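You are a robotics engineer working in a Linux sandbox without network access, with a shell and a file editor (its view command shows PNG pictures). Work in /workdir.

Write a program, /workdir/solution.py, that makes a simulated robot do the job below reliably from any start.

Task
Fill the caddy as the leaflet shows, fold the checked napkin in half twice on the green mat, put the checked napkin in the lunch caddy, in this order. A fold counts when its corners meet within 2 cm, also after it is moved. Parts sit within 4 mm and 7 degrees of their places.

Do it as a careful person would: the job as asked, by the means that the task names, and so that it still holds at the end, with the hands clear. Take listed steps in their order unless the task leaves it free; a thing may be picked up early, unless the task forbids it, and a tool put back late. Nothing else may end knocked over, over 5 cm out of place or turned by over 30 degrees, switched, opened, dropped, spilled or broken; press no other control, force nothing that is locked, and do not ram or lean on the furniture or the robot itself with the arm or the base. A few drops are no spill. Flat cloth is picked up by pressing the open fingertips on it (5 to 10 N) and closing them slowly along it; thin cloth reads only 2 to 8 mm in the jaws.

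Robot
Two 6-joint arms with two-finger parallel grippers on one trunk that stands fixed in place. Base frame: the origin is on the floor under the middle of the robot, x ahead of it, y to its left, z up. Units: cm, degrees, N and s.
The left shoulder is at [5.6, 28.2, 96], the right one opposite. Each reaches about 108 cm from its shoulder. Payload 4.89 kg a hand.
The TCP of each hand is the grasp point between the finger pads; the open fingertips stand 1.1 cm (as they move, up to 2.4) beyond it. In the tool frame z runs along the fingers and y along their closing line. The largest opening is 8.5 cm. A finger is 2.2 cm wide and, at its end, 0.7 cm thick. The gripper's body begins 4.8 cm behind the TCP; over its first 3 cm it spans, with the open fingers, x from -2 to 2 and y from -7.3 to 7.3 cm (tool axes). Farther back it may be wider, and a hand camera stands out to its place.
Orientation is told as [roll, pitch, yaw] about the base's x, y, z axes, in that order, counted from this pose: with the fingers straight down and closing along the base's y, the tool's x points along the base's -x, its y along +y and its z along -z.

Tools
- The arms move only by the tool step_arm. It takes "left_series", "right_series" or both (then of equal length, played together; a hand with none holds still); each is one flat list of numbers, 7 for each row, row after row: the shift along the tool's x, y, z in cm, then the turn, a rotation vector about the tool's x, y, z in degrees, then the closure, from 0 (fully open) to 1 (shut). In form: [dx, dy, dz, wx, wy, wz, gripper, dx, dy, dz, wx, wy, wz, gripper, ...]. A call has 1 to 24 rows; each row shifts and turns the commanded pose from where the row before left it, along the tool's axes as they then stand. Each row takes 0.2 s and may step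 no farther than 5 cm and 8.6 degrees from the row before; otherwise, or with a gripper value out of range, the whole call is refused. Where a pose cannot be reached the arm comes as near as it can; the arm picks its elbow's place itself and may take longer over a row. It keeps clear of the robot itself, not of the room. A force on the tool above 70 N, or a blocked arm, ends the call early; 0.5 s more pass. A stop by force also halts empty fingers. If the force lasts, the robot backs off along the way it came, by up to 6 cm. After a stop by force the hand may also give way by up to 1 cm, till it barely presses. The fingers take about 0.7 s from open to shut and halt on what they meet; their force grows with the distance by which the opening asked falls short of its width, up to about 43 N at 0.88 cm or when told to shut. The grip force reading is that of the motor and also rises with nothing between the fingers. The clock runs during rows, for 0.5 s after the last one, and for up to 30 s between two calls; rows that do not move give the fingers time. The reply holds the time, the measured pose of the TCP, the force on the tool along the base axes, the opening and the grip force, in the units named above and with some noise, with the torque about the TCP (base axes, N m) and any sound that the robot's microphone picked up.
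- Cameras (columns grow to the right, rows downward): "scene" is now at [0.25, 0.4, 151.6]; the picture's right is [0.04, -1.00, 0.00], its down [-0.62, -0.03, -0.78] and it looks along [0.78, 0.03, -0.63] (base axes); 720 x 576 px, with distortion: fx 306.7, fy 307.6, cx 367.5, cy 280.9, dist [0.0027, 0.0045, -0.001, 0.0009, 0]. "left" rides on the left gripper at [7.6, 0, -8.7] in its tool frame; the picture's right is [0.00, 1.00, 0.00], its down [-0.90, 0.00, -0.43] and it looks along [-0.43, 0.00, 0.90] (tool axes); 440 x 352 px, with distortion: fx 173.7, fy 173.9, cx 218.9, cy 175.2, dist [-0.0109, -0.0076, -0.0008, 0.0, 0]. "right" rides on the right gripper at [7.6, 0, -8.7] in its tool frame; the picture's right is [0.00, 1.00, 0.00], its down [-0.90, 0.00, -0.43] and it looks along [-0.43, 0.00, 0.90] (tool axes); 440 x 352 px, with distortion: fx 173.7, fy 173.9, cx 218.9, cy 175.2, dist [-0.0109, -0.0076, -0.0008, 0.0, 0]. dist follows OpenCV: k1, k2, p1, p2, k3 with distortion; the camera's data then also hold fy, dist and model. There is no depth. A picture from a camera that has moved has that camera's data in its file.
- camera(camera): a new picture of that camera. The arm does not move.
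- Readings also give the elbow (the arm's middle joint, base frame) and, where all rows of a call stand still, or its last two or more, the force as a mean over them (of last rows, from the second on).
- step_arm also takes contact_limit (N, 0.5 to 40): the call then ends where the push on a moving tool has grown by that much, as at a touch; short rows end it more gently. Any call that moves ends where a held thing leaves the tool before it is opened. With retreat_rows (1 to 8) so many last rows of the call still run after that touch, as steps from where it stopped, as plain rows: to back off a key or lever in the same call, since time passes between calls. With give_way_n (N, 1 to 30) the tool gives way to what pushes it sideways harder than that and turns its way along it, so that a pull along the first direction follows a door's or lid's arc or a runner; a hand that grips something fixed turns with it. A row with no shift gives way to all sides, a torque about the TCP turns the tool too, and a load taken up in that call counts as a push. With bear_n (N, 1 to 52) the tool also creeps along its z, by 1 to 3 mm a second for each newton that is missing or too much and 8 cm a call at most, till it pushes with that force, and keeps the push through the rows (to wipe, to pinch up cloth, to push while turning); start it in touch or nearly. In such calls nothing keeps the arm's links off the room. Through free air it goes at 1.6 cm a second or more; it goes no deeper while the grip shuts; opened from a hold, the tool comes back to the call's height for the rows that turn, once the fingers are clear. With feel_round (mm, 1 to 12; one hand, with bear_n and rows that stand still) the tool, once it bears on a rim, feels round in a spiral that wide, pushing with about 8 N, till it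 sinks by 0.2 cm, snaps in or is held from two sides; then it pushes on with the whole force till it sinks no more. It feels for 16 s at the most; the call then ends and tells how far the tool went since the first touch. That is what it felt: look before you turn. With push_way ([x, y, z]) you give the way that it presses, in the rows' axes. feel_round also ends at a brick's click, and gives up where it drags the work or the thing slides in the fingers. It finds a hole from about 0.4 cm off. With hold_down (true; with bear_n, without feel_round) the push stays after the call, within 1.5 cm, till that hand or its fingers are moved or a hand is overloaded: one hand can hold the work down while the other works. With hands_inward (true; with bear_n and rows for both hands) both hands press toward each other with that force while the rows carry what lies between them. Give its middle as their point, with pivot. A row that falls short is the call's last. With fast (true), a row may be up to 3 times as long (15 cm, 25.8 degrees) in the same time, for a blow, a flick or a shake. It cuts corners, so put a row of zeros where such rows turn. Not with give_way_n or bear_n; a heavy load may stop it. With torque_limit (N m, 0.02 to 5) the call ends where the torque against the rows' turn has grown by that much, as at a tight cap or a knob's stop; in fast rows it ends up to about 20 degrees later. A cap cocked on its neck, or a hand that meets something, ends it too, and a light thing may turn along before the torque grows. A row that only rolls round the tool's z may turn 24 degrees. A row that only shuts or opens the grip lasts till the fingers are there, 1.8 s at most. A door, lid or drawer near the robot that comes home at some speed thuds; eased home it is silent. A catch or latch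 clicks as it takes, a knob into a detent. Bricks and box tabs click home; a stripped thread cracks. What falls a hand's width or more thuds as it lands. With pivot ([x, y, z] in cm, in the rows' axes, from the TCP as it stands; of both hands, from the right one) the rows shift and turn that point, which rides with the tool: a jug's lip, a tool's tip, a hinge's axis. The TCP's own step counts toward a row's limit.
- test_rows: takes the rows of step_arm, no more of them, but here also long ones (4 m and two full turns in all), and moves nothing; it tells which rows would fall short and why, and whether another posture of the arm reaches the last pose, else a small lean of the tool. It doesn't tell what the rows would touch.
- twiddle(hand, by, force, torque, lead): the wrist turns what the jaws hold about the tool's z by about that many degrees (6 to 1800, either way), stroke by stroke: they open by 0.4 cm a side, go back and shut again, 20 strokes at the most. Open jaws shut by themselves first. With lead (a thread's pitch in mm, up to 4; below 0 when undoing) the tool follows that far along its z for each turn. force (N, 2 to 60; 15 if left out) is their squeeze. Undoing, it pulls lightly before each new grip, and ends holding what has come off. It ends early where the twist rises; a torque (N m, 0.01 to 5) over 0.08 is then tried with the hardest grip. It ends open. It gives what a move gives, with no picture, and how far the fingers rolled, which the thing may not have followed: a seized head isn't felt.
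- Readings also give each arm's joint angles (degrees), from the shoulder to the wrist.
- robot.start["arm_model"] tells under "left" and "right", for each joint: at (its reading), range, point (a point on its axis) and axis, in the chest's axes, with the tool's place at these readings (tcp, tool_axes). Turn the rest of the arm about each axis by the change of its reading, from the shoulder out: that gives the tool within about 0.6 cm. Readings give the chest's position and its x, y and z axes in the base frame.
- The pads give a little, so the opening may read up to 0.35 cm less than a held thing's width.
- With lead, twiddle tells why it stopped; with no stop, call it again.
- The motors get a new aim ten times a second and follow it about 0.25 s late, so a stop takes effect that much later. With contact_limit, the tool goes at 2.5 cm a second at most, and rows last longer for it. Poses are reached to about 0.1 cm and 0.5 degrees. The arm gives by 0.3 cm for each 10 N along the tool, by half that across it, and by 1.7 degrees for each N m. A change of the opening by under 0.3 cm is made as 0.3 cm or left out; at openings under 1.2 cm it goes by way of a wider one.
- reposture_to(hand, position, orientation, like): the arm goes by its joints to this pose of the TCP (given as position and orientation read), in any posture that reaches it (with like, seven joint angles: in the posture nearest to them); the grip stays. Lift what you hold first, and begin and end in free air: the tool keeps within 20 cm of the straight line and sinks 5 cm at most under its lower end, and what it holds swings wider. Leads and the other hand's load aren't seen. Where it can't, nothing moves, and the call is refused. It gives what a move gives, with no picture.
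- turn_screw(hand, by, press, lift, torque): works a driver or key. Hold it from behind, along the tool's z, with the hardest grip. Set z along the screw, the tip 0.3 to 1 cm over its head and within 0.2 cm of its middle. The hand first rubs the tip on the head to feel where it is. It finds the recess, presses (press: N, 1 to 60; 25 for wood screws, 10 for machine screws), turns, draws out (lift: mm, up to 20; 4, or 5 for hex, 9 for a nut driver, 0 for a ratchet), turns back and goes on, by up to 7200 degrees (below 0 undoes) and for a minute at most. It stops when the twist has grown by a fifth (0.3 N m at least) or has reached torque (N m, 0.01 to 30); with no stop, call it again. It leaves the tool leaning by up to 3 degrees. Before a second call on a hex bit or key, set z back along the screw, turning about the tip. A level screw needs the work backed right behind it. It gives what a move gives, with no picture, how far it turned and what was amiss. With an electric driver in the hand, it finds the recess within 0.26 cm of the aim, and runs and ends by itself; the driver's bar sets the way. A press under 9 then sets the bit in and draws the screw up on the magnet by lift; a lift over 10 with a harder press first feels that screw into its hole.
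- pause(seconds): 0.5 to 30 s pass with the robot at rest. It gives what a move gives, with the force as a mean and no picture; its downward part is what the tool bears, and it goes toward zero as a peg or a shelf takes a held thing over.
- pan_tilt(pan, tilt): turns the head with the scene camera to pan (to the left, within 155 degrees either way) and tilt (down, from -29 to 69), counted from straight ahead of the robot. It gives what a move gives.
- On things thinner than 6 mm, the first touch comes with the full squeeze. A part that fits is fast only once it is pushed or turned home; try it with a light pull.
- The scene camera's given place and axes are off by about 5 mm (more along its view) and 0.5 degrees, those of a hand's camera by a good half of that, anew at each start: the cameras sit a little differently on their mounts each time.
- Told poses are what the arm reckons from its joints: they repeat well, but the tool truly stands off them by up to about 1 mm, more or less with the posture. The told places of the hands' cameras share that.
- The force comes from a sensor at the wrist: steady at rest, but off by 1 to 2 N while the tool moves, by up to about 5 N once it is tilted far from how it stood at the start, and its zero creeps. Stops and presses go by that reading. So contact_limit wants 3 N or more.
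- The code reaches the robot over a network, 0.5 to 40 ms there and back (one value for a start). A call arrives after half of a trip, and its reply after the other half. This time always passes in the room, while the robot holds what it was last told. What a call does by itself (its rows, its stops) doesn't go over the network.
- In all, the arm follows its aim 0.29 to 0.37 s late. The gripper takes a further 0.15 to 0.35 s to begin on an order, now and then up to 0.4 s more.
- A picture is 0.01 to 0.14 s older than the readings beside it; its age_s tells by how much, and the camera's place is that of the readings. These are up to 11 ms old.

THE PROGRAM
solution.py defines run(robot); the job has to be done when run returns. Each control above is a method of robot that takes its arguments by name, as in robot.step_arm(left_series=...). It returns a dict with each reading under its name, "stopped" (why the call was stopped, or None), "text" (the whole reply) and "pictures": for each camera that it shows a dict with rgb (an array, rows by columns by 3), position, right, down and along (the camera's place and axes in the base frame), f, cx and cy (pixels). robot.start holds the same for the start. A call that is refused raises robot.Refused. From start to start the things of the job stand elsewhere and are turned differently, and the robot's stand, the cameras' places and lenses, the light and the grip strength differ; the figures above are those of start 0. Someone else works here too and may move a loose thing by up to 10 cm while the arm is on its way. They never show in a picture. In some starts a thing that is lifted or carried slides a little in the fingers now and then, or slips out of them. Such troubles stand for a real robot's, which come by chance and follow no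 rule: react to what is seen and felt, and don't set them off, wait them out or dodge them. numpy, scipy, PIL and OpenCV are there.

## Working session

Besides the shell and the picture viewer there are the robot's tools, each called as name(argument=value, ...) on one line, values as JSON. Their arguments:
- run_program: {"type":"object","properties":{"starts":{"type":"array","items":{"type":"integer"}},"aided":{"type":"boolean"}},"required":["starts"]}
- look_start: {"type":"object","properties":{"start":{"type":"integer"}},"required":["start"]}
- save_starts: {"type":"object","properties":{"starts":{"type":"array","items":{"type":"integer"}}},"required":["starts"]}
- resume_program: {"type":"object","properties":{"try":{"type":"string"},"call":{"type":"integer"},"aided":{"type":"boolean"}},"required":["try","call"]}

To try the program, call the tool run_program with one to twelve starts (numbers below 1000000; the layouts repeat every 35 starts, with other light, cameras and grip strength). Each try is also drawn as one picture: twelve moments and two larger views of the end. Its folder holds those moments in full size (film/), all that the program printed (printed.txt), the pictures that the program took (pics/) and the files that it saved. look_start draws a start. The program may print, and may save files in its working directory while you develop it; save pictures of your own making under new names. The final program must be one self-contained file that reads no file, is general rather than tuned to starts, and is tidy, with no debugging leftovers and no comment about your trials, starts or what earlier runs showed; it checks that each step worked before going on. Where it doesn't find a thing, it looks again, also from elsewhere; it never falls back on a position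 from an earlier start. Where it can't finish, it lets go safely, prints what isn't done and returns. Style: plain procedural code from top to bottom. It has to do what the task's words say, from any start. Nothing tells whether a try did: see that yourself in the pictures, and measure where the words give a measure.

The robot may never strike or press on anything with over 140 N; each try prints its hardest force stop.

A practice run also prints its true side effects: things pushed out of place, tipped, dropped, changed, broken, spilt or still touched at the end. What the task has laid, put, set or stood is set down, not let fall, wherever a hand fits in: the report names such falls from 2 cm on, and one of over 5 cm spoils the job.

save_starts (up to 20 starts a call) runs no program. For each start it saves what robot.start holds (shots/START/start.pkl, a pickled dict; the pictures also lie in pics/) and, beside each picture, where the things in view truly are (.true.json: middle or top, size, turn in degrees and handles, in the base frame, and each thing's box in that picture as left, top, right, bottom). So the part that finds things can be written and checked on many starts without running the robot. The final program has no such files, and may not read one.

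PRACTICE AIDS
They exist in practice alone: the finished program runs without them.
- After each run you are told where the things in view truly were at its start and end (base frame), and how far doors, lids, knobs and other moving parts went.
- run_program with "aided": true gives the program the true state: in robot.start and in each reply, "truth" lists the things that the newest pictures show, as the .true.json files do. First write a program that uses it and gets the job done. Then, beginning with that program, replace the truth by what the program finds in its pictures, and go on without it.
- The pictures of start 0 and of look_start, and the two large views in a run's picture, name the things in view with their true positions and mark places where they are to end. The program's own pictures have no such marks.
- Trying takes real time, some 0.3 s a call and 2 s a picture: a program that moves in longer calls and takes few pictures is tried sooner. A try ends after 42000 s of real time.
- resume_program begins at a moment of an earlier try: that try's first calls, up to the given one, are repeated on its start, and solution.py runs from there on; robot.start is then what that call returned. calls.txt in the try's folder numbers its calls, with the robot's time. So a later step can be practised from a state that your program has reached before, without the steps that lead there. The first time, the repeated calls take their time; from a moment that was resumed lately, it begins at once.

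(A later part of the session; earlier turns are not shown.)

```bash
cd /workdir && ls && wc -l src/* && cat src/e_napkin.py
```

```text
__pycache__
dev
pics
runs
shots
solution.py
src
start0
   98 src/a_head.py
  170 src/b_motion.py
  514 src/c_vision.py
  471 src/d_fill.py
  361 src/e_napkin.py
   41 src/z_run.py
 1655 total


# ---------------------------------------------------------------- seeing the napkin

def from_above(pic, image, grid):
    """An image of the picture's size, resampled on a level grid; zero where the picture shows nothing."""
    pixels = project(pic, grid).astype(np.float32)
    return cv2.remap(np.asarray(image * pic['free'], np.float32), pixels[..., 0], pixels[..., 1], cv2.INTER_LINEAR)


def cloth_border(pic, low, high, height=0.15):
    """The border of the checked cloth within a stretch of the mat: its points, and which are in free view; or None."""
    pitch = 0.15
    grid = table_grid(low, high, pitch, height)
    red, white = (from_above(pic, pic['colours'][name], grid) for name in ('red', 'grey'))
    mask = (red + white * cv2.dilate((red > 0.5).astype(np.uint8), np.ones((25, 25))) > 0.5).astype(np.uint8)
    brush = cv2.getStructuringElement(cv2.MORPH_ELLIPSE, (5, 5))
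    mask = cv2.morphologyEx(cv2.morphologyEx(mask, cv2.MORPH_CLOSE, brush), cv2.MORPH_OPEN, brush)
    labels = cv2.connectedComponents(mask)[1]
    redness = np.bincount(labels.ravel(), (red * mask).ravel())
    if redness.max() * pitch ** 2 < 15:
        return None
    patch = (labels == redness.argmax()).astype(np.uint8)
    columns, rows = max(cv2.findContours(patch, cv2.RETR_EXTERNAL, cv2.CHAIN_APPROX_NONE)[0], key=len)[:, 0].T
    in_view = cv2.erode(from_above(pic, 1, grid), np.ones((7, 7)))[rows, columns] > 0.99
    return grid[rows, columns, :2].astype(np.float32), in_view


def napkin_in(pic):
    """The outline of the napkin on the mat, with its corners counter-clockwise from the near right one; or None."""
    border = cloth_border(pic, (state['edge'] + 0.6, caddy_side() - 8), state['caddy'][:2] + [42, 72])
    if border is None:
        return None
    overhangs = np.sum(border[0][:, 0] < state['edge'] + 0.9) > 30
    on_mat = border[0][:, 0] > state['edge'] + 2.2 * overhangs  # the bare table before the mat is as pale as the cloth
    if on_mat.sum() < 50:
        return None
    points, in_view = border[0][on_mat], border[1][on_mat]
    corners = cv2.boxPoints(cv2.minAreaRect(points)).astype(float)
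    corners = corners[np.argsort([bearing(corner - corners.mean(0)) for corner in corners])]
    for reach in (2.0, 1.0, 0.5):
        lines = []
        for first, second in zip(corners, np.roll(corners, -1, 0)):
            along, length = unit(second - first), np.linalg.norm(second - first)
            ahead, aside = (points - first) @ along, (points - first) @ [along[1], -along[0]]
            near = in_view & (np.abs(aside) < reach) & (ahead > 1) & (ahead < length - 1)
            if near.sum() > 25:
                along, first = cv2.fitLine(points[near], cv2.DIST_L1, 0, 0.01, 0.01).reshape(2, 2)
            lines.append([along[1], -along[0], along[1] * first[0] - along[0] * first[1]])
        pairs = np.stack([np.roll(lines, 1, 0), lines], 1)
        corners = np.array([np.linalg.lstsq(pair[:, :2], pair[:, 2], rcond=None)[0] for pair in pairs])
    stray = [abs(cv2.pointPolygonTest(corners.astype(np.float32), point.tolist(), True)) for point in points[in_view]]
    return dict(corners=corners, seen=in_view.mean(), stray=np.percentile(stray + [0], 97), overhangs=overhangs)


def size_of(corners):
    """How deep and how wide an outline is."""
    return np.linalg.norm(np.roll(corners, -1, 0) - corners, axis=1).reshape(2, 2).mean(0)


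def corners_if(napkin, depth, width):
    """The corners, with those beyond the table's edge, if the napkin lies flat and has this size; or None."""
    if napkin is None or napkin['stray'] > 1.5:
        return None
    corners = napkin['corners']
    if napkin['overhangs'] and depth - 11 < size_of(corners)[0] < depth:
        ahead = unit(corners[1] + corners[2] - corners[0] - corners[3])
        along = corners @ ahead
        corners = corners + np.outer(along.max() - [depth, 0, 0, depth] - along, ahead)
    return corners if np.abs(size_of(corners) - [depth, width]).max() < 1.8 else None


def lies_there(pic, corners):
    """Whether the picture shows the napkin's colours inside each side of an outline that it has a good view of."""
    corners = np.maximum(corners, [state['edge'] - 0.5, -np.inf])  # what hangs over the edge droops out of sight
    inward = np.array([unit(corners.mean(0) - corner) for corner in corners])
    sides = np.hstack([np.linspace(inner, np.roll(inner, -1, 0), 30, axis=1)
                       for inner in (corners + 1.8 * inward, corners + 3.9 * inward)])
    points = np.dstack([sides, np.full(sides.shape[:2], state['table'] + 0.2)])
    pixels, rays = project(pic, points), pic['position'] - points
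    seen = pick(pic['free'], pixels) * (rays[..., 2] > 0.35 * np.linalg.norm(rays, axis=-1))
    cloth = (pick(pic['colours']['red'] + pic['colours']['grey'], pixels) * seen).sum(1)
    log('lies there', cloth / np.maximum(seen.sum(1), 1), seen.sum(1))  #DBG
    return bool(np.all((seen.sum(1) < 20) | (cloth > 0.45 * seen.sum(1))))


def far_corner(pic, expected):
    """The far right corner of the cloth on the mat, looked for near a place; that place if it doesn't show."""
    border = cloth_border(pic, expected - [7, 3], expected + [9, 12], 0.0)
    if border is None:
        return expected
    x, y = border[0][border[1]].T
    far, right = (x > x.max() - 1) & (y < y.min() + 7), (y < y.min() + 1) & (x > x.max() - 5)
    log('far corner', np.median(x[far]), np.median(y[right]), far.sum(), right.sum())  #DBG
    return np.array([np.median(x[far]), np.median(y[right])]) if far.sum() > 25 and right.sum() > 15 else expected


def caddy_side():
    """How far to the left the caddy reaches."""
    return on_caddy([(x * CADDY_HALF[0], CADDY_HALF[1], 0) for x in (-1, 1)])[:, 1].max()


def stand_by(robot, hand):
    """Take an empty hand up and out of the other one's way and view."""
    place, heading = ((-14, 62, 22), -60) if hand == 'left' else ((-20, -6, 22), 50)
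    travel(robot, hand, on_caddy(place), hand_axes(0, heading), WIDE)


def look_at_napkin(robot, hand, spot, distance=38.0):
    """The napkin's outline, looked for at a spot and then around it till it is seen whole and clear; or None."""
    stand_by(robot, 'left' if hand == 'right' else 'right')
    napkin = None
    for offset, aside in (((0, 0), 0), ((0, 0), 0), ((-10, -15), 0.25), ((5, 15), -0.25), ((0, 0), 0)):
        aim = napkin['corners'].mean(0) if napkin else spot + offset
        travel(robot, hand, *viewing_pose(hand, aim, distance, (-0.17, aside)), WIDE)
        napkin = napkin_in(take(robot, hand))
        log('napkin', napkin and [size_of(napkin['corners'])] + [napkin[key] for key in ('seen', 'stray', 'overhangs')], napkin and napkin['corners'].round(1).tolist())  #DBG
        if napkin and napkin['seen'] > 0.85 and napkin['stray'] < 1.5:
            break
        distance += 4
    return napkin


# ---------------------------------------------------------------- handling the napkin

def tip_pose(tip, axes, width=0.0):
    """The hand's pose that has the middle of its fingertips at a place."""
    return np.asarray(tip, float) - axes[:, 2] * tip_depth(width), axes


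def leaning(hand, lean):
    """Tool axes with the fingers closing ahead, pointing ahead by lean and a little toward the other hand."""
    return turned([0, 1, 0], -lean) @ hand_axes(8, -90 if hand == 'left' else 90)


def find_table_edge(robot, aside):
    """See where the mat begins, so far left of the caddy, and feel for the table's edge before it; True once found."""
    y = caddy_side() + aside
    travel(robot, 'right', *viewing_pose('right', np.array([state['caddy'][0] - 18, y + 6]), 36), WIDE)
    pic = take(robot)
    grid = table_grid((state['caddy'][0] - 40, y), (state['caddy'][0], y + 14), 0.2)
    green = from_above(pic, pic['colours']['mat'], grid).sum(1) / np.maximum(from_above(pic, 1, grid).sum(1), 10)
    mat_edge = grid[np.argmax(gaussian_filter1d(green, 2) > 0.5), 0, 0]
    axes = turned([0, 1, 0], -65) @ hand_axes(0, 90)
    travel(robot, 'right', *tip_pose([mat_edge - 8, y, state['table'] + 12], axes), 0)
    if move(robot, {'right': [tip_pose([mat_edge - 4, y, state['table'] - 1.2], axes)]}, step=1.0, contact_limit=8):
        return False
    touched = shift(robot, ['right'], [5, 0, 0], step=0.2, rest=0, contact_limit=4)
    state['edge'] = (measured('right')[0] + axes[:, 2] * tip_depth(0))[0]
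    log('mat edge', mat_edge, 'table edge', state['edge'], state['caddy'][0] - 22.3)  #DBG
    shift(robot, ['right'], [-4, 0, 0])
    return touched is not None and -3.5 < state['edge'] - mat_edge < 0.5


def drag(robot, corners, stations):
    """Press the left fingertips on the cloth at the first station (x, y, heading) and slide it through the others."""
    for tilt in (0, 10, 20, 30):
        poses = [tip_pose([x, y, state['table'] + 1.0], hand_axes(tilt, heading), WIDE) for x, y, heading in stations]
        if spare_reach('left', poses[0][0] + UP * 9, poses[0][1]) > 1:
            break
    stand_by(robot, 'right')
    travel(robot, 'left', poses[0][0] + UP * 9, poses[0][1], WIDE, 10)
    if not lies_there(take(robot, 'left'), corners):
        return
    move(robot, {'left': poses[:1]}, step=2.0)
    shift(robot, ['left'], UP * -1.8, step=0.25, rest=0, contact_limit=4)
    set_jaws(robot, ['left'], [WIDE] * 3, bear_n=8)
    log('pressed', reading('left', 'position'), reading('left', 'force'))  #DBG
    for position, axes in poses[1:]:
        move(robot, {'left': [([*position[:2], measured('left')[0][2]], axes)]}, step=1.5, bear_n=8)
    shift(robot, ['left'], UP * 6, step=2.0, rest=0)


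def bring_to_edge(robot, corners, quarters, overhang):
    """Turn the napkin clockwise by quarters and slide it till its near side hangs over; gives its corners, or None."""
    size = np.maximum(np.round(size_of(corners) / (NAPKIN / 2)), 1) * NAPKIN / 2
    depth, width = np.roll(size, quarters)
    radius = np.hypot(depth, width) / 2
    goal = np.array([state['edge'] - overhang + depth / 2, caddy_side() + 10 + width / 3])
    for _ in range(5):
        centre = corners.mean(0)
        skew = bearing(corners[1] + corners[2] - corners[0] - corners[3])
        ahead, aside = np.abs(centre - goal)
        if not quarters and ahead + abs(np.radians(skew)) * width / 2 < 0.65 and aside < 1.5:
            return corners
        if quarters:
            pivot = (state['edge'] + radius + 1, caddy_side() + radius + 3.5)
            headings = np.linspace(90 * quarters - 90, -90, 3)
            stations = [(*centre, headings[0] + skew), *[(*pivot, heading) for heading in headings],
                        (*goal - [LAG * (depth == width), 0], -90)]
        else:
            back = depth / 4 * np.clip((centre[0] - goal[0]) / 5, 0, 1)
            stations = [(*centre - back * turned(UP, skew)[:2, 0], skew), (*goal - [back, 0], 0)]
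        drag(robot, corners, stations)
        napkin = look_at_napkin(robot, 'right', goal)
        if napkin and napkin['overhangs']:
            quarters = 0
        corners = corners_if(napkin, *(size if quarters else (depth, width)))
        if corners is None:
            break
    return None


def holding_cloth():
    return all(reading(hand, 'grip_width') > 0.06 for hand in HANDS)


def sweep(robot, spots, stations, **options):
    """Take both hands' fingertips through stations (ahead of their spots, height, lean); True if they hold cloth."""
    move(robot, {hand: [tip_pose([spot[0] + ahead, spot[1], state['table'] + height], leaning(hand, lean))
                        for ahead, height, lean in stations] for hand, spot in spots.items()}, **options)
    return holding_cloth()


def scooping(hand, spot, ahead, height, width):
    """The pose and opening that have a hand's lower fingertip so far ahead of its spot and so high over the mat."""
    axes = leaning(hand, 52)
    lower = np.array([spot[0] + ahead, spot[1], state['table'] + height])
    return (*tip_pose(lower + axes[:, 1] * np.sign(axes[2, 1]) * width / 2, axes, width), width)


def draw_out(robot, spots):
    """Open both hands at the table's edge and draw the fingers out from under the cloth."""
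    log('PUT BACK', [reading(hand, 'grip_width') for hand in HANDS]); peek(robot)  #DBG
    stations = [*np.linspace((0, 0, 1.5), (0, -2, 5), 5), *np.linspace((0, -2, 5), (-6, -2, 5), 5)]
    for _ in range(2):
        if not play(robot, {hand: [scooping(hand, spots[hand], *station) for station in stations] for hand in HANDS}):
            break
    shift(robot, HANDS, UP * 12)


def put_back(robot, spots, stations=()):
    """Lay what the hands still hold back at the table's edge, and let go of it."""
    for station in (*stations, (-2, 4, 50), (0, 0.3, 52)):
        sweep(robot, spots, [station], step=1.2)
    draw_out(robot, spots)


def take_edge(robot, corners):
    """Take the overhanging side by its faces, near both corners; gives the fingertips' spots, or None."""
    bite = state['edge'] - 0.45 - corners[[0, 3], 0].max()
    spots = {'right': corners[0] + [bite, INSET], 'left': corners[3] + [bite, -INSET]}
    for hand in ('right', 'left'):
        travel(robot, hand, *scooping(hand, spots[hand], -1.4 - bite, 6, 6), 10)
    if not lies_there(take(robot), corners):
        return None
    for leg in ([(-1.4 - bite, -1.3)], [(-bite, -2.6), (0, -2.6)]):
        move(robot, {hand: [scooping(hand, spots[hand], *place, 6)[:2] for place in leg] for hand in HANDS}, step=1.2)
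    peek(robot, 'right')  #DBG
    stations = [*np.linspace((0, -2.6, 6), (0, 0, 4), 5), *np.linspace((0, 0, 4), (0, 0, 1.4), 5), *[(0, 0, 0)] * 4]
    play(robot, {hand: [scooping(hand, spots[hand], *station) for station in stations] for hand in HANDS})
    note(robot, 'taken')  #DBG
    if not holding_cloth():
        return draw_out(robot, spots)
    return spots if sweep(robot, spots, [(0, 3, 50)], step=1.2, rest=0) else put_back(robot, spots)


def halve(robot, corners, thickness):
    """Lift the overhanging side and lay it on the far one, following that as it creeps ahead on the mat."""
    spots = take_edge(robot, corners)
    if spots is None:
        return
    bite = spots['right'][0] - corners[0][0]
    hang = NAPKIN / 2 - bite - 0.35
    if not sweep(robot, spots, [(-1.5, hang, 25)], step=1.2, rest=2):
        return put_back(robot, spots)
    note(robot, 'lifted')  #DBG
    corner = corners[1] - [9.5, 0]
    for ahead, height in ((-4.5, 5.5), (-1.5, 3.5), (0, 3.0), (0, 0.6 + thickness)):
        last, corner = corner, far_corner(take(robot), corner)
        creep = np.clip(corner[0] - last[0], 0, 1.2)
        aim = corner + [creep / 2 - bite - UNFURL, INSET - thickness / 2]
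        ends = {hand: aim + spot - spots['right'] for hand, spot in spots.items()}
        for lean in (-12, -8, -4, 0, 4):
            if spare_reach('right', *tip_pose([*aim, state['table'] + height], leaning('right', lean))) > 0.8:
                break
        if height < 5:
            sweep(robot, ends, [(ahead, height, lean)], step=1.0, rest=2)
        elif not sweep(robot, ends, [(-hang, hang, 15), (ahead, height, 0)], step=1.2, rest=2):
            return put_back(robot, spots, [(2, hang, 20)])
        if height > 5: note(robot, 'over')  #DBG
    log('lean', lean, 'bite', bite)  #DBG
    note(robot, 'down')  #DBG
    set_jaws(robot, HANDS, [1.8, 1.8])
    note(robot, 'open')  #DBG
    sweep(robot, ends, [(1.5, 3 + thickness, lean + 4), (2.5, 8, lean + 10)], step=1.0)
    note(robot, 'FOLDED')  #DBG


def fold_napkin(robot):
    """Fold the napkin in half twice; gives its corners then, or None."""
    napkin = look_at_napkin(robot, 'left', state['caddy'][:2] + [10, 38])
    half = NAPKIN / 2
    stages = [((NAPKIN, NAPKIN), 0, 0.4), ((half, NAPKIN), 1, 0.8), ((NAPKIN, half), 0, 0.8)]
    for _ in range(6):
        for size, quarters, thickness in stages:
            corners = corners_if(napkin, *size)
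            if corners is not None:
                break
        else:
            return None
        corners = bring_to_edge(robot, corners, quarters, OVERHANG)
        if corners is not None:
            halve(robot, corners, thickness)
        napkin = look_at_napkin(robot, 'right', np.array([state['edge'] + 12, caddy_side() + 18]), 34)
        corners = corners_if(napkin, half, half)
        if corners is not None and not napkin['overhangs']:
            return corners
    return None


def lay_in_tray(robot, corners):
    """Take the folded napkin by its overhanging side, let it hang, and lay it in the tray from the far end."""
    spots = take_edge(robot, corners)
    if spots is None:
        return
    hang = corners[1][0] - state['edge']
    high = hang + RIM + 2
    if not sweep(robot, spots, [(2.5, high, 20)], step=1.2, rest=2):
        return put_back(robot, spots)
    note(robot, 'lifted')  #DBG
    track_caddy(take(robot), seated_bodies())
    middle = np.mean(list(spots.values()), axis=0)
    ends = {hand: on_caddy([-10.8, spot[1] - middle[1], 0])[:2] for hand, spot in spots.items()}
    if not sweep(robot, ends, [(hang, high, 20)], step=2.0, rest=2):
        return put_back(robot, spots, [(hang, high, 20), (hang, hang + 0.6, 20)])
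    note(robot, 'over')  #DBG
    laying = [(hang, hang + FLOOR + 0.6, 20), (hang - 4, hang + FLOOR - 2, 22), (0, FLOOR + 1.3, 23)]
    sweep(robot, ends, laying, step=1.2)
    note(robot, 'down')  #DBG
    set_jaws(robot, HANDS, [1.5, 1.5])
    sweep(robot, ends, [(-1.8, FLOOR + 3.2, 18), (-2.5, 10, 15)], step=1.0)
    note(robot, 'STOWED')  #DBG


def napkin_in_tray(robot):
    """Whether the napkin is seen to lie flat in the caddy's tray."""
    stand_by(robot, 'left')
    travel(robot, 'right', *viewing_pose('right', on_caddy([-6, 0, 0])[:2], 30), WIDE)
    pic = take(robot)
    track_caddy(pic, seated_bodies())
    tray = on_caddy([(x, y, 0) for x, y in TRAY])[:, :2]
    border = cloth_border(pic, tray.min(0), tray.max(0), FLOOR + 1.2)
    log('in tray', border and cv2.contourArea(border[0]))  #DBG
    return border is not None and cv2.contourArea(border[0]) > 0.75 * (NAPKIN / 2) ** 2


def stow_napkin(robot, corners):
    """Put the folded napkin in the caddy, held by the side where all its layers end; True once it lies there."""
    quarters = 2
    for more in (-0.2, 0.1, 0.5, 0.1):
        corners = bring_to_edge(robot, corners, quarters, OVERHANG + more)
        if corners is None:
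            break
        lay_in_tray(robot, corners)
        if napkin_in_tray(robot):
            return True
        corners, quarters = corners_if(look_at_napkin(robot, 'right', corners.mean(0)), NAPKIN / 2, NAPKIN / 2), 0
        if corners is None:
            break
    return False
```

```bash
cd /workdir && cat runs/045_start625/log.txt | tail -60; ls runs/045_start625; cat dev/t52.py; cat dev/ev.sh; cat dev/mk.sh
```

```text
209  375.6 FOLDED w (1.75 1.85) ([78.3 31.3 81.8] [78.3  4.3 81.8])
210  375.6    true napkin ((78.20 32.60 74.60) (77.30 2.90 74.10) (77.90 3.10 74.00) (78.80 33.00 74.00)) top 75.30 open 0.53 pairs 0.94 0.64 all 30.14
215  382.4    true napkin ((78.20 32.60 74.60) (77.30 2.90 74.10) (77.90 3.10 74.00) (78.80 33.00 74.00)) top 75.30 open 0.53 pairs 0.94 0.64 all 30.14
215  382.4 napkin ([15.11 30.24] 1.00 0.23 False) ((62.80 3.10) (77.70 3.00) (78.90 33.00) (63.60 33.60))
218  388.4    true napkin ((78.20 32.60 74.60) (77.30 2.90 74.10) (77.90 3.10 74.00) (78.80 33.00 74.00)) top 75.30 open 0.53 pairs 0.94 0.64 all 30.14
218  388.4 lies there [0.96 0.94 0.98 0.95] [60 49 60 60]
221  393.4 pressed (70.85 18.20 75.24) (-2.40 0.60 6.40)
230  410.0    true napkin ((85.80 6.60 75.20) (56.10 6.40 73.70) (56.20 5.90 73.60) (86.20 5.80 74.00)) top 75.20 open 0.52 pairs 1.50 0.52 all 30.11
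230  410.0 napkin ([25.55 15.23] 1.00 0.30 True) ((60.50 5.80) (86.10 5.60) (86.10 20.90) (60.60 20.90))
233  416.1    true napkin ((85.80 6.60 75.20) (56.10 6.40 73.70) (56.20 5.90 73.60) (86.20 5.80 74.00)) top 75.20 open 0.52 pairs 1.50 0.52 all 30.11
233  416.1 lies there [0.95 0.91 0.93 0.97] [60 24 49 60]
236  420.1    true napkin ((85.80 6.60 75.20) (56.10 6.40 73.70) (56.20 5.90 73.60) (86.20 5.80 74.00)) top 75.20 open 0.52 pairs 1.50 0.52 all 30.11
237  423.5 taken w (0.20 0.20) ([58.  19.3 74.4] [57.9  7.3 74.4])
238  423.5    true napkin ((85.20 6.90 75.20) (56.10 6.40 75.70) (56.20 6.00 75.60) (85.60 6.10 74.00)) top 75.70 open 0.52 pairs 1.50 0.42 all 29.55
239  424.8 STRAYED left [-0.09  0.03 -0.5 ] ()
240  427.9 lifted w (0.17 0.17) ([56.5 19.4 86.8] [56.4  7.3 86.8])
241  427.9    true napkin ((76.40 6.90 75.20) (55.40 6.50 88.90) (55.50 6.00 88.70) (76.70 6.00 74.00)) top 88.90 open 0.38 pairs 1.53 0.55 all 26.00
242  427.9    true napkin ((76.40 6.90 75.20) (55.40 6.50 88.90) (55.50 6.00 88.70) (76.70 6.00 74.00)) top 88.90 open 0.38 pairs 1.53 0.55 all 26.00
242  427.9 far corner 76.94 5.71 47 32
243  432.1 over w (0.17 0.17) ([70.  19.  79.4] [69.9  6.8 79.3])
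244  432.1    true napkin ((76.80 7.00 75.20) (69.90 6.00 81.50) (69.90 5.50 81.50) (76.90 6.00 74.00)) top 81.50 open 0.26 pairs 1.57 0.50 all 10.27
245  432.1    true napkin ((76.80 7.00 75.20) (69.90 6.00 81.50) (69.90 5.50 81.50) (76.80 6.00 74.00)) top 81.50 open 0.26 pairs 1.56 0.50 all 10.20
245  432.1 far corner 76.84 5.86 48 35
247  434.0    true napkin ((77.30 7.10 75.00) (73.20 6.10 79.50) (73.10 5.60 79.50) (77.30 6.20 74.00)) top 79.50 open 0.28 pairs 1.35 0.51 all 6.95
247  434.0 far corner 77.19 5.71 45 36
249  435.8    true napkin ((78.10 7.30 74.90) (75.20 5.90 79.00) (75.10 5.50 79.00) (78.00 6.30 74.00)) top 79.00 open 0.25 pairs 1.35 0.41 all 5.84
249  435.8 far corner 78.89 5.86 23 27
250  437.4 lean -12 bite 1.74
250  437.4 down w (0.17 0.17) ([74.6 18.9 75.4] [74.6  6.8 75.3])
251  437.4    true napkin ((78.00 7.50 74.90) (75.10 5.90 77.40) (75.00 5.50 77.40) (78.00 6.50 74.00)) top 77.50 open 0.25 pairs 1.35 0.41 all 4.64
252  438.8 open w (1.75 1.75) ([74.6 18.9 75.4] [74.6  6.8 75.3])
253  438.8    true napkin ((78.00 7.60 74.90) (75.70 6.30 77.50) (75.60 5.60 77.40) (78.00 6.50 74.00)) top 77.80 open 0.25 pairs 1.42 0.71 all 4.26
254  441.3 FOLDED w (1.75 1.75) ([77.  18.9 81.8] [77.1  6.8 81.9])
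255  441.3    true napkin ((78.10 7.60 74.40) (77.80 6.00 74.20) (77.60 5.60 74.10) (78.00 6.50 74.00)) top 76.40 open 0.26 pairs 1.17 0.46 all 2.08
260  448.7    true napkin ((78.10 7.60 74.40) (77.80 6.00 74.20) (77.60 5.60 74.10) (78.00 6.50 74.00)) top 76.40 open 0.26 pairs 1.17 0.46 all 2.08
260  448.7 napkin ([14.98 15.85] 1.00 0.32 False) ((63.70 4.30) (78.30 5.70) (78.10 21.50) (62.90 20.10))
263  457.2    true napkin ((78.10 7.60 74.40) (77.80 6.00 74.20) (77.60 5.60 74.10) (78.00 6.50 74.00)) top 76.40 open 0.26 pairs 1.17 0.46 all 2.08
263  457.2 lies there [0.99 0.97 0.98 1.  ] [60 60 60 60]
266  462.1 pressed (70.72 12.87 75.26) (-2.10 0.60 8.80)
275  480.3    true napkin ((56.60 19.40 74.20) (57.00 20.80 74.10) (57.20 21.30 74.00) (56.80 20.40 73.80)) top 76.00 open 0.26 pairs 1.10 0.55 all 2.00
275  480.3 napkin ([10.8  15.91] 1.00 0.30 True) ((60.30 5.10) (70.90 5.10) (71.60 21.00) (60.60 21.00))
278  486.3    true napkin ((56.60 19.40 74.20) (57.00 20.80 74.10) (57.20 21.30 74.00) (56.80 20.40 73.80)) top 76.00 open 0.26 pairs 1.10 0.55 all 2.00
278  486.3 lies there [0.86 0.85 0.95 0.98] [60 60 60 48]
281  490.4    true napkin ((56.60 19.40 74.20) (57.00 20.80 74.10) (57.20 21.30 74.00) (56.80 20.40 73.80)) top 76.00 open 0.26 pairs 1.10 0.55 all 2.00
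282  493.8 taken w (0.33 0.20) ([57.9 19.5 74.2] [57.9  6.6 73.9])
283  493.8    true napkin ((56.50 19.30 75.20) (56.80 20.90 74.90) (57.00 21.40 74.80) (56.70 20.20 75.00)) top 76.40 open 0.24 pairs 0.94 0.55 all 2.20
285  499.1 lifted w (0.20 0.20) ([60.4 19.5 93.1] [60.4  6.7 93.2])
286  499.1    true napkin ((59.90 19.30 94.60) (60.00 20.80 94.30) (60.10 21.40 94.10) (60.00 20.20 94.40)) top 95.50 open 0.06 pairs 0.93 0.64 all 2.17
287  499.1    true napkin ((59.90 19.30 94.60) (60.00 20.80 94.30) (60.10 21.40 94.10) (60.00 20.20 94.40)) top 95.50 open 0.06 pairs 0.93 0.64 all 2.17
287  499.1 track [ 80.4  -13.16   0.03] 0.95
288  503.9 over w (0.20 0.20) ([82.8 -6.6 93.1] [ 82.9 -19.7  93.1])
289  503.9    true napkin ((82.30 -6.80 94.60) (82.40 -5.30 94.40) (82.50 -4.70 94.10) (82.30 -6.00 94.40)) top 95.50 open 0.07 pairs 0.82 0.68 all 2.17
290  509.0 down w (0.20 0.20) ([69.7 -6.8 75.8] [ 69.5 -19.6  75.9])
291  509.0    true napkin ((69.00 -6.90 77.30) (69.10 -5.40 77.00) (69.20 -4.80 76.70) (69.10 -6.10 77.10)) top 78.20 open 0.21 pairs 0.83 0.68 all 2.19
293  513.3 STOWED w (1.49 1.49) ([67.1 -6.6 83.9] [ 67.1 -19.6  83.9])
294  513.3    true napkin ((67.30 -6.80 75.80) (67.40 -5.50 75.60) (67.60 -4.80 75.40) (66.90 -6.20 75.70)) top 76.90 open 0.24 pairs 0.73 0.75 all 2.06
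299  522.0    true napkin ((67.30 -6.80 75.80) (67.40 -5.50 75.60) (67.60 -4.80 75.40) (66.90 -6.20 75.70)) top 76.90 open 0.24 pairs 0.73 0.75 all 2.06
299  522.0 track [ 80.48 -13.13  -0.08] 0.93
299  522.0 in tray 190.55
299  522.0 END real 870.91
c003.pkl
c005.pkl
c007.pkl
c009.pkl
c011.pkl
c013.pkl
c015.pkl
c017.pkl
c019.pkl
c021.pkl
c025.pkl
c031.pkl
c033.pkl
c035.pkl
c037.pkl
c041.pkl
c047.pkl
c049.pkl
c051.pkl
c053.pkl
c057.pkl
c063.pkl
c065.pkl
c067.pkl
c069.pkl
c073.pkl
c079.pkl
c081.pkl
c083.pkl
c085.pkl
c089.pkl
c095.pkl
c097.pkl
c099.pkl
c101.pkl
c105.pkl
c112.pkl
c114.pkl
c116.pkl
c118.pkl
c122.pkl
c128.pkl
c130.pkl
c132.pkl
c134.pkl
c138.pkl
c145.pkl
c147.pkl
c149.pkl
c151.pkl
c155.pkl
c161.pkl
c163.pkl
c165.pkl
c173.pkl
c176.pkl
c185.pkl
c188.pkl
c191.pkl
c193.pkl
c196.pkl
c197.pkl
c199.pkl
c200.pkl
c202.pkl
c204.pkl
c206.pkl
c208.pkl
c210.pkl
c215.pkl
c218.pkl
c230.pkl
c233.pkl
c236.pkl
c238.pkl
c241.pkl
c242.pkl
c244.pkl
c245.pkl
c247.pkl
c249.pkl
c251.pkl
c253.pkl
c255.pkl
c260.pkl
c263.pkl
c275.pkl
c278.pkl
c281.pkl
c283.pkl
c286.pkl
c287.pkl
c289.pkl
c291.pkl
c294.pkl
c299.pkl
calls.txt
film
film.png
log.txt
pics
printed.txt
solution.py
import sys,re,glob,numpy as np
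np.set_printoptions(precision=1,suppress=True,linewidth=220,floatmode='fixed')
def cs(l): return np.array([float(x) for x in re.findall(r'-?\d+\.\d+',l.split('top')[0].split('napkin')[1])]).reshape(4,3)
def spread(c): return max(np.linalg.norm(a-b) for a in c for b in c)
for run in sorted(glob.glob('runs/0[234]*')):
    try: L=open(run+'/log.txt').read().split('\n')
    except: continue
    e=[l for l in L if 'table edge' in l]
    if not e: continue
    edge=float(e[-1].split('table edge')[1].split()[0])
    fo=[i for i,l in enumerate(L) if ' FOLDED' in l]; st=[i for i,l in enumerate(L) if ' STOWED' in l]
    if len(fo)<2 or not st: continue
    seg=L[fo[-1]:]
    tk=[i for i,l in enumerate(seg) if ' taken ' in l]
    drags=sum(' pressed ' in l for l in seg)
    tr=lambda ls:[cs(l) for l in ls if 'true napkin' in l]
    if not tr(seg): continue
    before=tr(seg[:tk[0]])
    if len(before)<2: continue
    b=before[-2]; end=tr(seg)[-1]
    print(run[5:],'drags',drags,'grasps',len(tk),'over',edge-b[:,0],'z',b[:,2]-74,'fold %.1f before %.1f end %.1f'%(spread(tr(seg)[0]),spread(b),spread(end)),re.search(r'w \(.*?\)',seg[tk[0]]).group(0))
#!/bin/bash
for d in "$@"; do echo "== $d $(tail -1 $d/printed.txt)"; grep -E 'STOP|STRAYED.*\(.+\)|RETRY|HEARD|SET ASIDE|OTHER|PUT BACK|END' $d/log.txt | cut -c1-150; done
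#!/bin/bash
# mk.sh dev [extra files] | final
cd /workdir
if [ "$1" = final ]; then cat src/[a-z]_*.py | grep -v '#DBG' > solution.py; else shift; cat src/[a-z]_*.py "$@" dev/hooks.py > solution.py; fi
python -m py_compile solution.py && wc -l solution.py
```

```bash
cd /workdir && python dev/t52.py | grep -E '^04[25]'; cat src/a_head.py src/z_run.py
```

```text
042_start1039 drags 1 grasps 1 over [2.4 1.6 1.4 2.3] z [-0.9 -0.3 -0.1 -0.8] fold 2.0 before 1.8 end 2.2 w (0.20 0.24)
042_start600 drags 1 grasps 1 over [1.4 2.0 1.8 1.3] z [-0.3  0.2  0.1 -0.3] fold 0.9 before 0.9 end 0.7 w (0.30 0.22)
042_start605 drags 1 grasps 1 over [2.5 1.8 1.8 2.4] z [-0.3  0.1  0.4 -0.7] fold 0.9 before 1.3 end 1.4 w (0.21 0.21)
042_start609 drags 1 grasps 1 over [1.5 2.1 2.0 1.5] z [-0.1 -0.1  0.0 -0.2] fold 1.2 before 1.2 end 1.5 w (0.20 0.20)
042_start610 drags 2 grasps 1 over [1.5 2.6 2.6 1.2] z [-0.6 -1.1 -1.0 -0.5] fold 1.6 before 1.5 end 1.2 w (0.20 0.20)
042_start611 drags 2 grasps 1 over [1.8 2.6 2.6 1.6] z [-0.1 -0.3 -0.2 -0.3] fold 1.1 before 1.0 end 1.0 w (0.29 0.24)
042_start612 drags 1 grasps 1 over [1.5 2.1 1.9 1.2] z [ 0.1  0.1  1.4 -0.1] fold 1.3 before 1.7 end 0.8 w (0.20 0.20)
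042_start613 drags 1 grasps 1 over [1.5 2.0 1.8 1.4] z [-0.2 -0.1  0.1 -0.2] fold 0.9 before 1.1 end 1.0 w (0.19 0.26)
042_start614 drags 1 grasps 1 over [2.0 1.2 0.8 2.0] z [-0.3  0.0  0.1 -0.4] fold 1.2 before 1.4 end 1.4 w (0.19 0.19)
042_start615 drags 1 grasps 1 over [1.4 2.1 1.9 1.1] z [-0.1  0.1  0.1 -0.1] fold 1.0 before 1.0 end 1.3 w (0.19 0.31)
042_start616 drags 1 grasps 1 over [1.1 1.9 2.0 1.1] z [ 0.0  0.0  0.2 -0.1] fold 1.4 before 1.4 end 1.3 w (0.21 0.21)
042_start617 drags 2 grasps 1 over [1.9 2.3 2.0 1.8] z [-0.4 -0.2 -0.1 -0.4] fold 0.8 before 1.0 end 1.3 w (0.36 0.29)
045_start618 drags 1 grasps 1 over [2.1 2.2 2.3 1.7] z [-0.4 -0.2 -0.1 -0.3] fold 0.8 before 0.9 end 1.1 w (0.25 0.20)
045_start619 drags 2 grasps 1 over [1.9 2.1 2.0 1.7] z [-0.2  0.0  0.0 -0.2] fold 1.0 before 0.8 end 1.2 w (0.30 0.22)
045_start620 drags 1 grasps 1 over [2.3 1.9 1.8 2.3] z [-0.4  0.0  0.1 -0.5] fold 0.8 before 0.9 end 1.3 w (0.20 0.20)
045_start621 drags 1 grasps 1 over [2.0 2.2 2.0 1.8] z [-0.3  0.0 -0.1 -0.3] fold 1.2 before 1.2 end 1.4 w (0.23 0.23)
045_start622 drags 1 grasps 1 over [1.8 1.9 1.9 1.7] z [-0.3 -0.1 -0.1 -0.3] fold 1.0 before 1.0 end 1.5 w (0.23 0.36)
045_start623 drags 1 grasps 1 over [2.3 1.7 1.9 2.1] z [-0.3  0.0  0.0 -0.3] fold 0.8 before 0.9 end 1.3 w (0.19 0.19)
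045_start624 drags 2 grasps 1 over [1.9 2.7 2.7 1.8] z [-0.3 -0.5 -0.4 -0.3] fold 1.1 before 1.1 end 1.0 w (0.29 0.19)
045_start625 drags 1 grasps 1 over [1.7 1.3 1.1 1.5] z [ 0.2  0.1  0.0 -0.2] fold 2.1 before 2.0 end 2.1 w (0.33 0.20)
045_start626 drags 2 grasps 1 over [1.6 2.4 2.1 1.6] z [-0.3 -0.2  0.2 -0.3] fold 1.1 before 1.2 end 1.1 w (0.26 0.23)
045_start627 drags 2 grasps 1 over [1.9 2.1 2.1 1.6] z [-0.3 -0.2 -0.1 -0.2] fold 1.0 before 1.1 end 1.2 w (0.28 0.40)
045_start628 drags 1 grasps 1 over [1.7 2.1 2.0 1.4] z [-0.3  0.0  0.0 -0.3] fold 0.8 before 1.0 end 1.2 w (0.20 0.27)
045_start629 drags 1 grasps 1 over [1.6 2.0 1.6 1.5] z [-0.3 -0.1  0.5 -0.3] fold 1.1 before 1.2 end 1.1 w (0.25 0.28)
"""Fill the lunch caddy, fold the checked napkin twice and lay it in the caddy's tray.

Lengths are in cm, angles in degrees, places in the robot's base frame unless said otherwise.
"""
import functools
import itertools

import cv2
import numpy as np
from scipy.ndimage import gaussian_filter1d
from scipy.optimize import least_squares
from scipy.spatial.transform import Rotation

UP = np.array([0.0, 0.0, 1.0])
FINGERS_DOWN = np.diag([-1.0, 1.0, -1.0])
HANDS = ('left', 'right')
ARM_BASE = {'left': np.array([6.0, 42.0, 96.0]), 'right': np.array([6.0, -42.0, 96.0])}
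WIDE = 8.5

# The caddy in its own frame: origin on the mat under its middle, x toward the end with the holes.
CADDY_HALF = np.array([17.5, 11.3])
RIM, BLOCK_TOP, FLOOR = 4.0, 2.9, 0.6
BLOCK_FRONT = 4.12
TRAY = list(itertools.product((0.8 - CADDY_HALF[0], BLOCK_FRONT), (0.8 - CADDY_HALF[1], CADDY_HALF[1] - 0.8)))
HOLES = {'left cup': (14.0, 7.38, 2.82), 'middle cup': (14.0, 0.0, 2.82), 'oil': (14.0, -7.38, 2.12),
         'salt': (7.92, 8.08, 1.68), 'pepper': (7.92, 2.69, 1.68), 'dill': (7.92, -2.69, 1.68),
         'matches': (7.92, -8.08, 1.68)}

# The right hand's place, in that frame, its tilt and its heading for a picture of the whole caddy.
OVERVIEW = ((-6, 0, 28), 5, 0)

# The leaflet's steps: what goes into which hole, and how high its foot then stands.
LEAFLET = [('cup', 'left cup', FLOOR), ('cup', 'middle cup', FLOOR),
           ('cup', 'left cup', FLOOR + 4.1), ('cup', 'middle cup', FLOOR + 4.1), ('oil', 'oil', FLOOR),
           ('salt', 'salt', FLOOR), ('pepper', 'pepper', FLOOR), ('dill', 'dill', FLOOR),
           ('matches', 'matches', FLOOR)]

# Parts are round. hold: height of the grasp point over the foot; seam: height at which a cap or lid begins;
# sides: (from, to, radius); patches: (height, radius, colour); rings: (height, radius, from, to, whence) of edges,
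# in degrees round from the side in view, that show to a camera between two heights along the part.
ALWAYS, ABOVE, BESIDE, BELOW = (-np.inf, np.inf), (8, np.inf), (-np.inf, 8), (-np.inf, -1)
SHAKER = dict(radius=1.56, height=6.7, hold=5.6, seam=5.4, sides=[(0.5, 5.2, 1.53), (5.7, 6.3, 1.52)],
              rings=[(0.03, 1.48, 6, 66, ALWAYS), (5.46, 1.56, 6, 66, ALWAYS), (6.58, 1.46, 100, 174, ABOVE),
                     (6.58, 1.46, 6, 66, BESIDE), (0.03, 1.48, 100, 174, BELOW)])
PARTS = {
    'cup': dict(radius=2.68, height=5.0, hold=4.9, sides=[(1.2, 4.4, 2.66)],
                rings=[(0.0, 2.27, 4, 36, ALWAYS), (4.75, 2.7, 6, 66, ALWAYS), (4.91, 2.34, 6, 66, ABOVE),
                       (4.92, 2.36, 100, 174, ABOVE), (4.95, 2.68, 70, 130, ABOVE),
                       (0.9, 2.66, 6, 66, BESIDE), (0.0, 2.27, 100, 174, BELOW)],
                patches=[(1.8, 2.68, 'blue'), (3.0, 2.68, 'blue'), (4.1, 2.68, 'blue'), (5.0, 1.2, 'blue')]),
    'oil': dict(radius=2.0, height=9.7, hold=6.6, sides=[(0.6, 6.3, 1.97), (8.8, 9.5, 1.02)],
                rings=[(0.08, 1.93, 6, 66, ALWAYS), (8.51, 0.98, 10, 60, ALWAYS), (9.68, 0.96, 105, 170, ABOVE),
                       (9.68, 0.96, 10, 60, BESIDE), (0.08, 1.93, 100, 174, BELOW)],
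                patches=[(1.2, 2.0, 'yellow'), (2.6, 2.0, 'yellow'), (7.1, 1.7, 'yellow'), (9.7, 0.3, 'red')]),
    'matches': dict(radius=1.6, height=7.6, hold=6.6, seam=6.0, sides=[(0.5, 5.8, 1.55), (6.3, 7.3, 1.63)],
                    rings=[(0.02, 1.5, 6, 66, ALWAYS), (7.48, 1.57, 100, 174, ABOVE),
                           (7.48, 1.57, 6, 66, BESIDE), (0.02, 1.5, 100, 174, BELOW)],
                    patches=[(1.0, 1.56, 'orange'), (2.0, 1.56, 'orange'), (3.1, 1.56, 'orange'),
                             (6.7, 1.65, 'orange')]),
    **{kind: dict(SHAKER, patches=[(0.9, 1.56, colour), (1.8, 1.56, colour), (2.7, 1.56, colour), (6.6, 0.7, 'grey')])
       for kind, colour in (('salt', 'grey'), ('pepper', 'black'), ('dill', 'green'))}}

# The napkin's side; how far it hangs over the table's edge to be taken; how far in from its corners it is held.
NAPKIN, OVERHANG, INSET = 30.0, 2.2, 1.5

# A side that is let go unfurls this much farther than it reached into the jaws.
UNFURL = 0.9

# The twice folded napkin rolls under the fingers that drag it, and ends about this far behind them.
LAG = 0.55

# Colours, each a line through shades: log of red/green, blue/green and brightness, against the mat's.
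COLOURS = {'mat': ((0, 0, -0.8), (0, 0, 0.3)),
           'wood': ((0.25, -0.04, 0.45), (0.55, -0.35, 0.0)),
           'red': ((0.6, 0.17, 0.1), (1.3, 0.05, -0.5)),
           'grey': ((0.15, 0.09, -0.5), (0.25, 0.2, 0.7)),
           'blue': ((-0.05, 0.17, -0.8), (-0.1, 0.85, -1.6), (-0.2, 0.7, -0.4), (0.38, 0.35, -0.9)),
           'black': ((0.07, -0.05, -2.2), (0.07, -0.05, -1.2), (0.25, 0.21, -0.6), (0.43, 0.0, -1.4)),
           'green': ((-0.13, -0.17, -0.9), (-0.3, -0.45, -1.2), (-0.14, -0.24, -0.2)),
           'yellow': ((0.1, -0.25, -0.8), (0.45, -1.3, -0.5), (0.28, -0.5, 0.3)),
           'orange': ((0.68, -0.3, -0.8), (1.05, -0.8, -0.6), (0.68, -0.2, 0.1))}

# Parts mirror the ground they rest on, so in the tray their colours are told against its wood.
TRAY_COLOURS = {'mat': ((-0.4, 0.15, -0.1), (-0.4, 0.15, 0.1)),
                'wood': ((-0.12, 0.2, 0.4), (0.03, -0.03, 0.0), (0.1, -0.2, -0.55)),
                'red': ((0.3, 0.35, -0.1), (0.9, 0.2, -0.8)),
                'grey': ((-0.03, 0.13, -0.6), (-0.15, 0.33, -0.1), (-0.3, 0.5, 0.5)),
                'blue': ((0.03, 0.3, -0.7), (-0.15, 0.75, -0.65), (-0.7, 0.9, -0.3), (-0.5, 1.0, -1.6)),
                'black': ((0.18, -0.3, -1.7), (0.08, -0.08, -1.15), (-0.15, 0.2, -1.4), (-0.25, 0.44, -0.6)),
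                'green': ((-0.13, -0.3, -1.1), (-0.5, -0.35, -1.1), (-0.62, 0.05, -0.25)),
                'yellow': ((0.02, -0.45, -0.4), (0.05, -1.2, -0.8), (-0.15, -0.5, 0.1)),
                'orange': ((0.62, -0.95, -1.2), (0.4, -0.4, -0.5), (0.28, -0.08, 0.05))}

state = {}


class GiveUp(Exception):
    """The job can't be carried on safely."""


# ---------------------------------------------------------------- the job

def let_go(robot):
    """Set down whatever the hands still hold, and raise them clear."""
    for hand in HANDS:
        width = reading(hand, 'grip_width')
        if width > 0.06 and reading(hand, 'gripper_force') > 5:
            shift(robot, [hand], UP * (state['table'] + 3 - measured(hand)[0][2]), step=0.5, rest=0, contact_limit=4)
            set_jaws(robot, [hand], [min(width + 1.5, WIDE)] * 2)
        position, axes = measured(hand)
        if position[2] < state['table'] + 12:
            move(robot, {hand: [within_reach(hand, [*position[:2], state['table'] + 17], axes)]}, step=2.0)


def do_job(robot, undone):
    """Take the steps in their order, and strike each one off the list once it is seen to have worked."""
    move(robot, {'left': [([58, 50, 104], hand_axes())]})
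    if not fill_caddy(robot):
        return
    undone.pop(0)
    corners = fold_napkin(robot) if any(find_table_edge(robot, aside) for aside in (5, 12, 8)) else None
    if corners is None:
        return
    undone.pop(0)
    if stow_napkin(robot, corners):
        undone.pop(0)


def run(robot):
    state.update({'reply': robot.start, 'width': {hand: WIDE for hand in HANDS}, 'mount': np.zeros(6), 'table': 74.0,
                  'mat colour': np.array([120, 145, 105], np.float32), 'caddy': None, 'seated': 0, 'loose': [],
                  'first views': []})
    undone = ['filling the caddy', 'folding the napkin', 'putting the napkin in the caddy']
    try:
        do_job(robot, undone)
    except (robot.Refused, GiveUp) as trouble:
        print(f'Stopped: {trouble}')
    let_go(robot)
    print(f'Not done: {", ".join(undone)}.' if undone else 'Done.')
```

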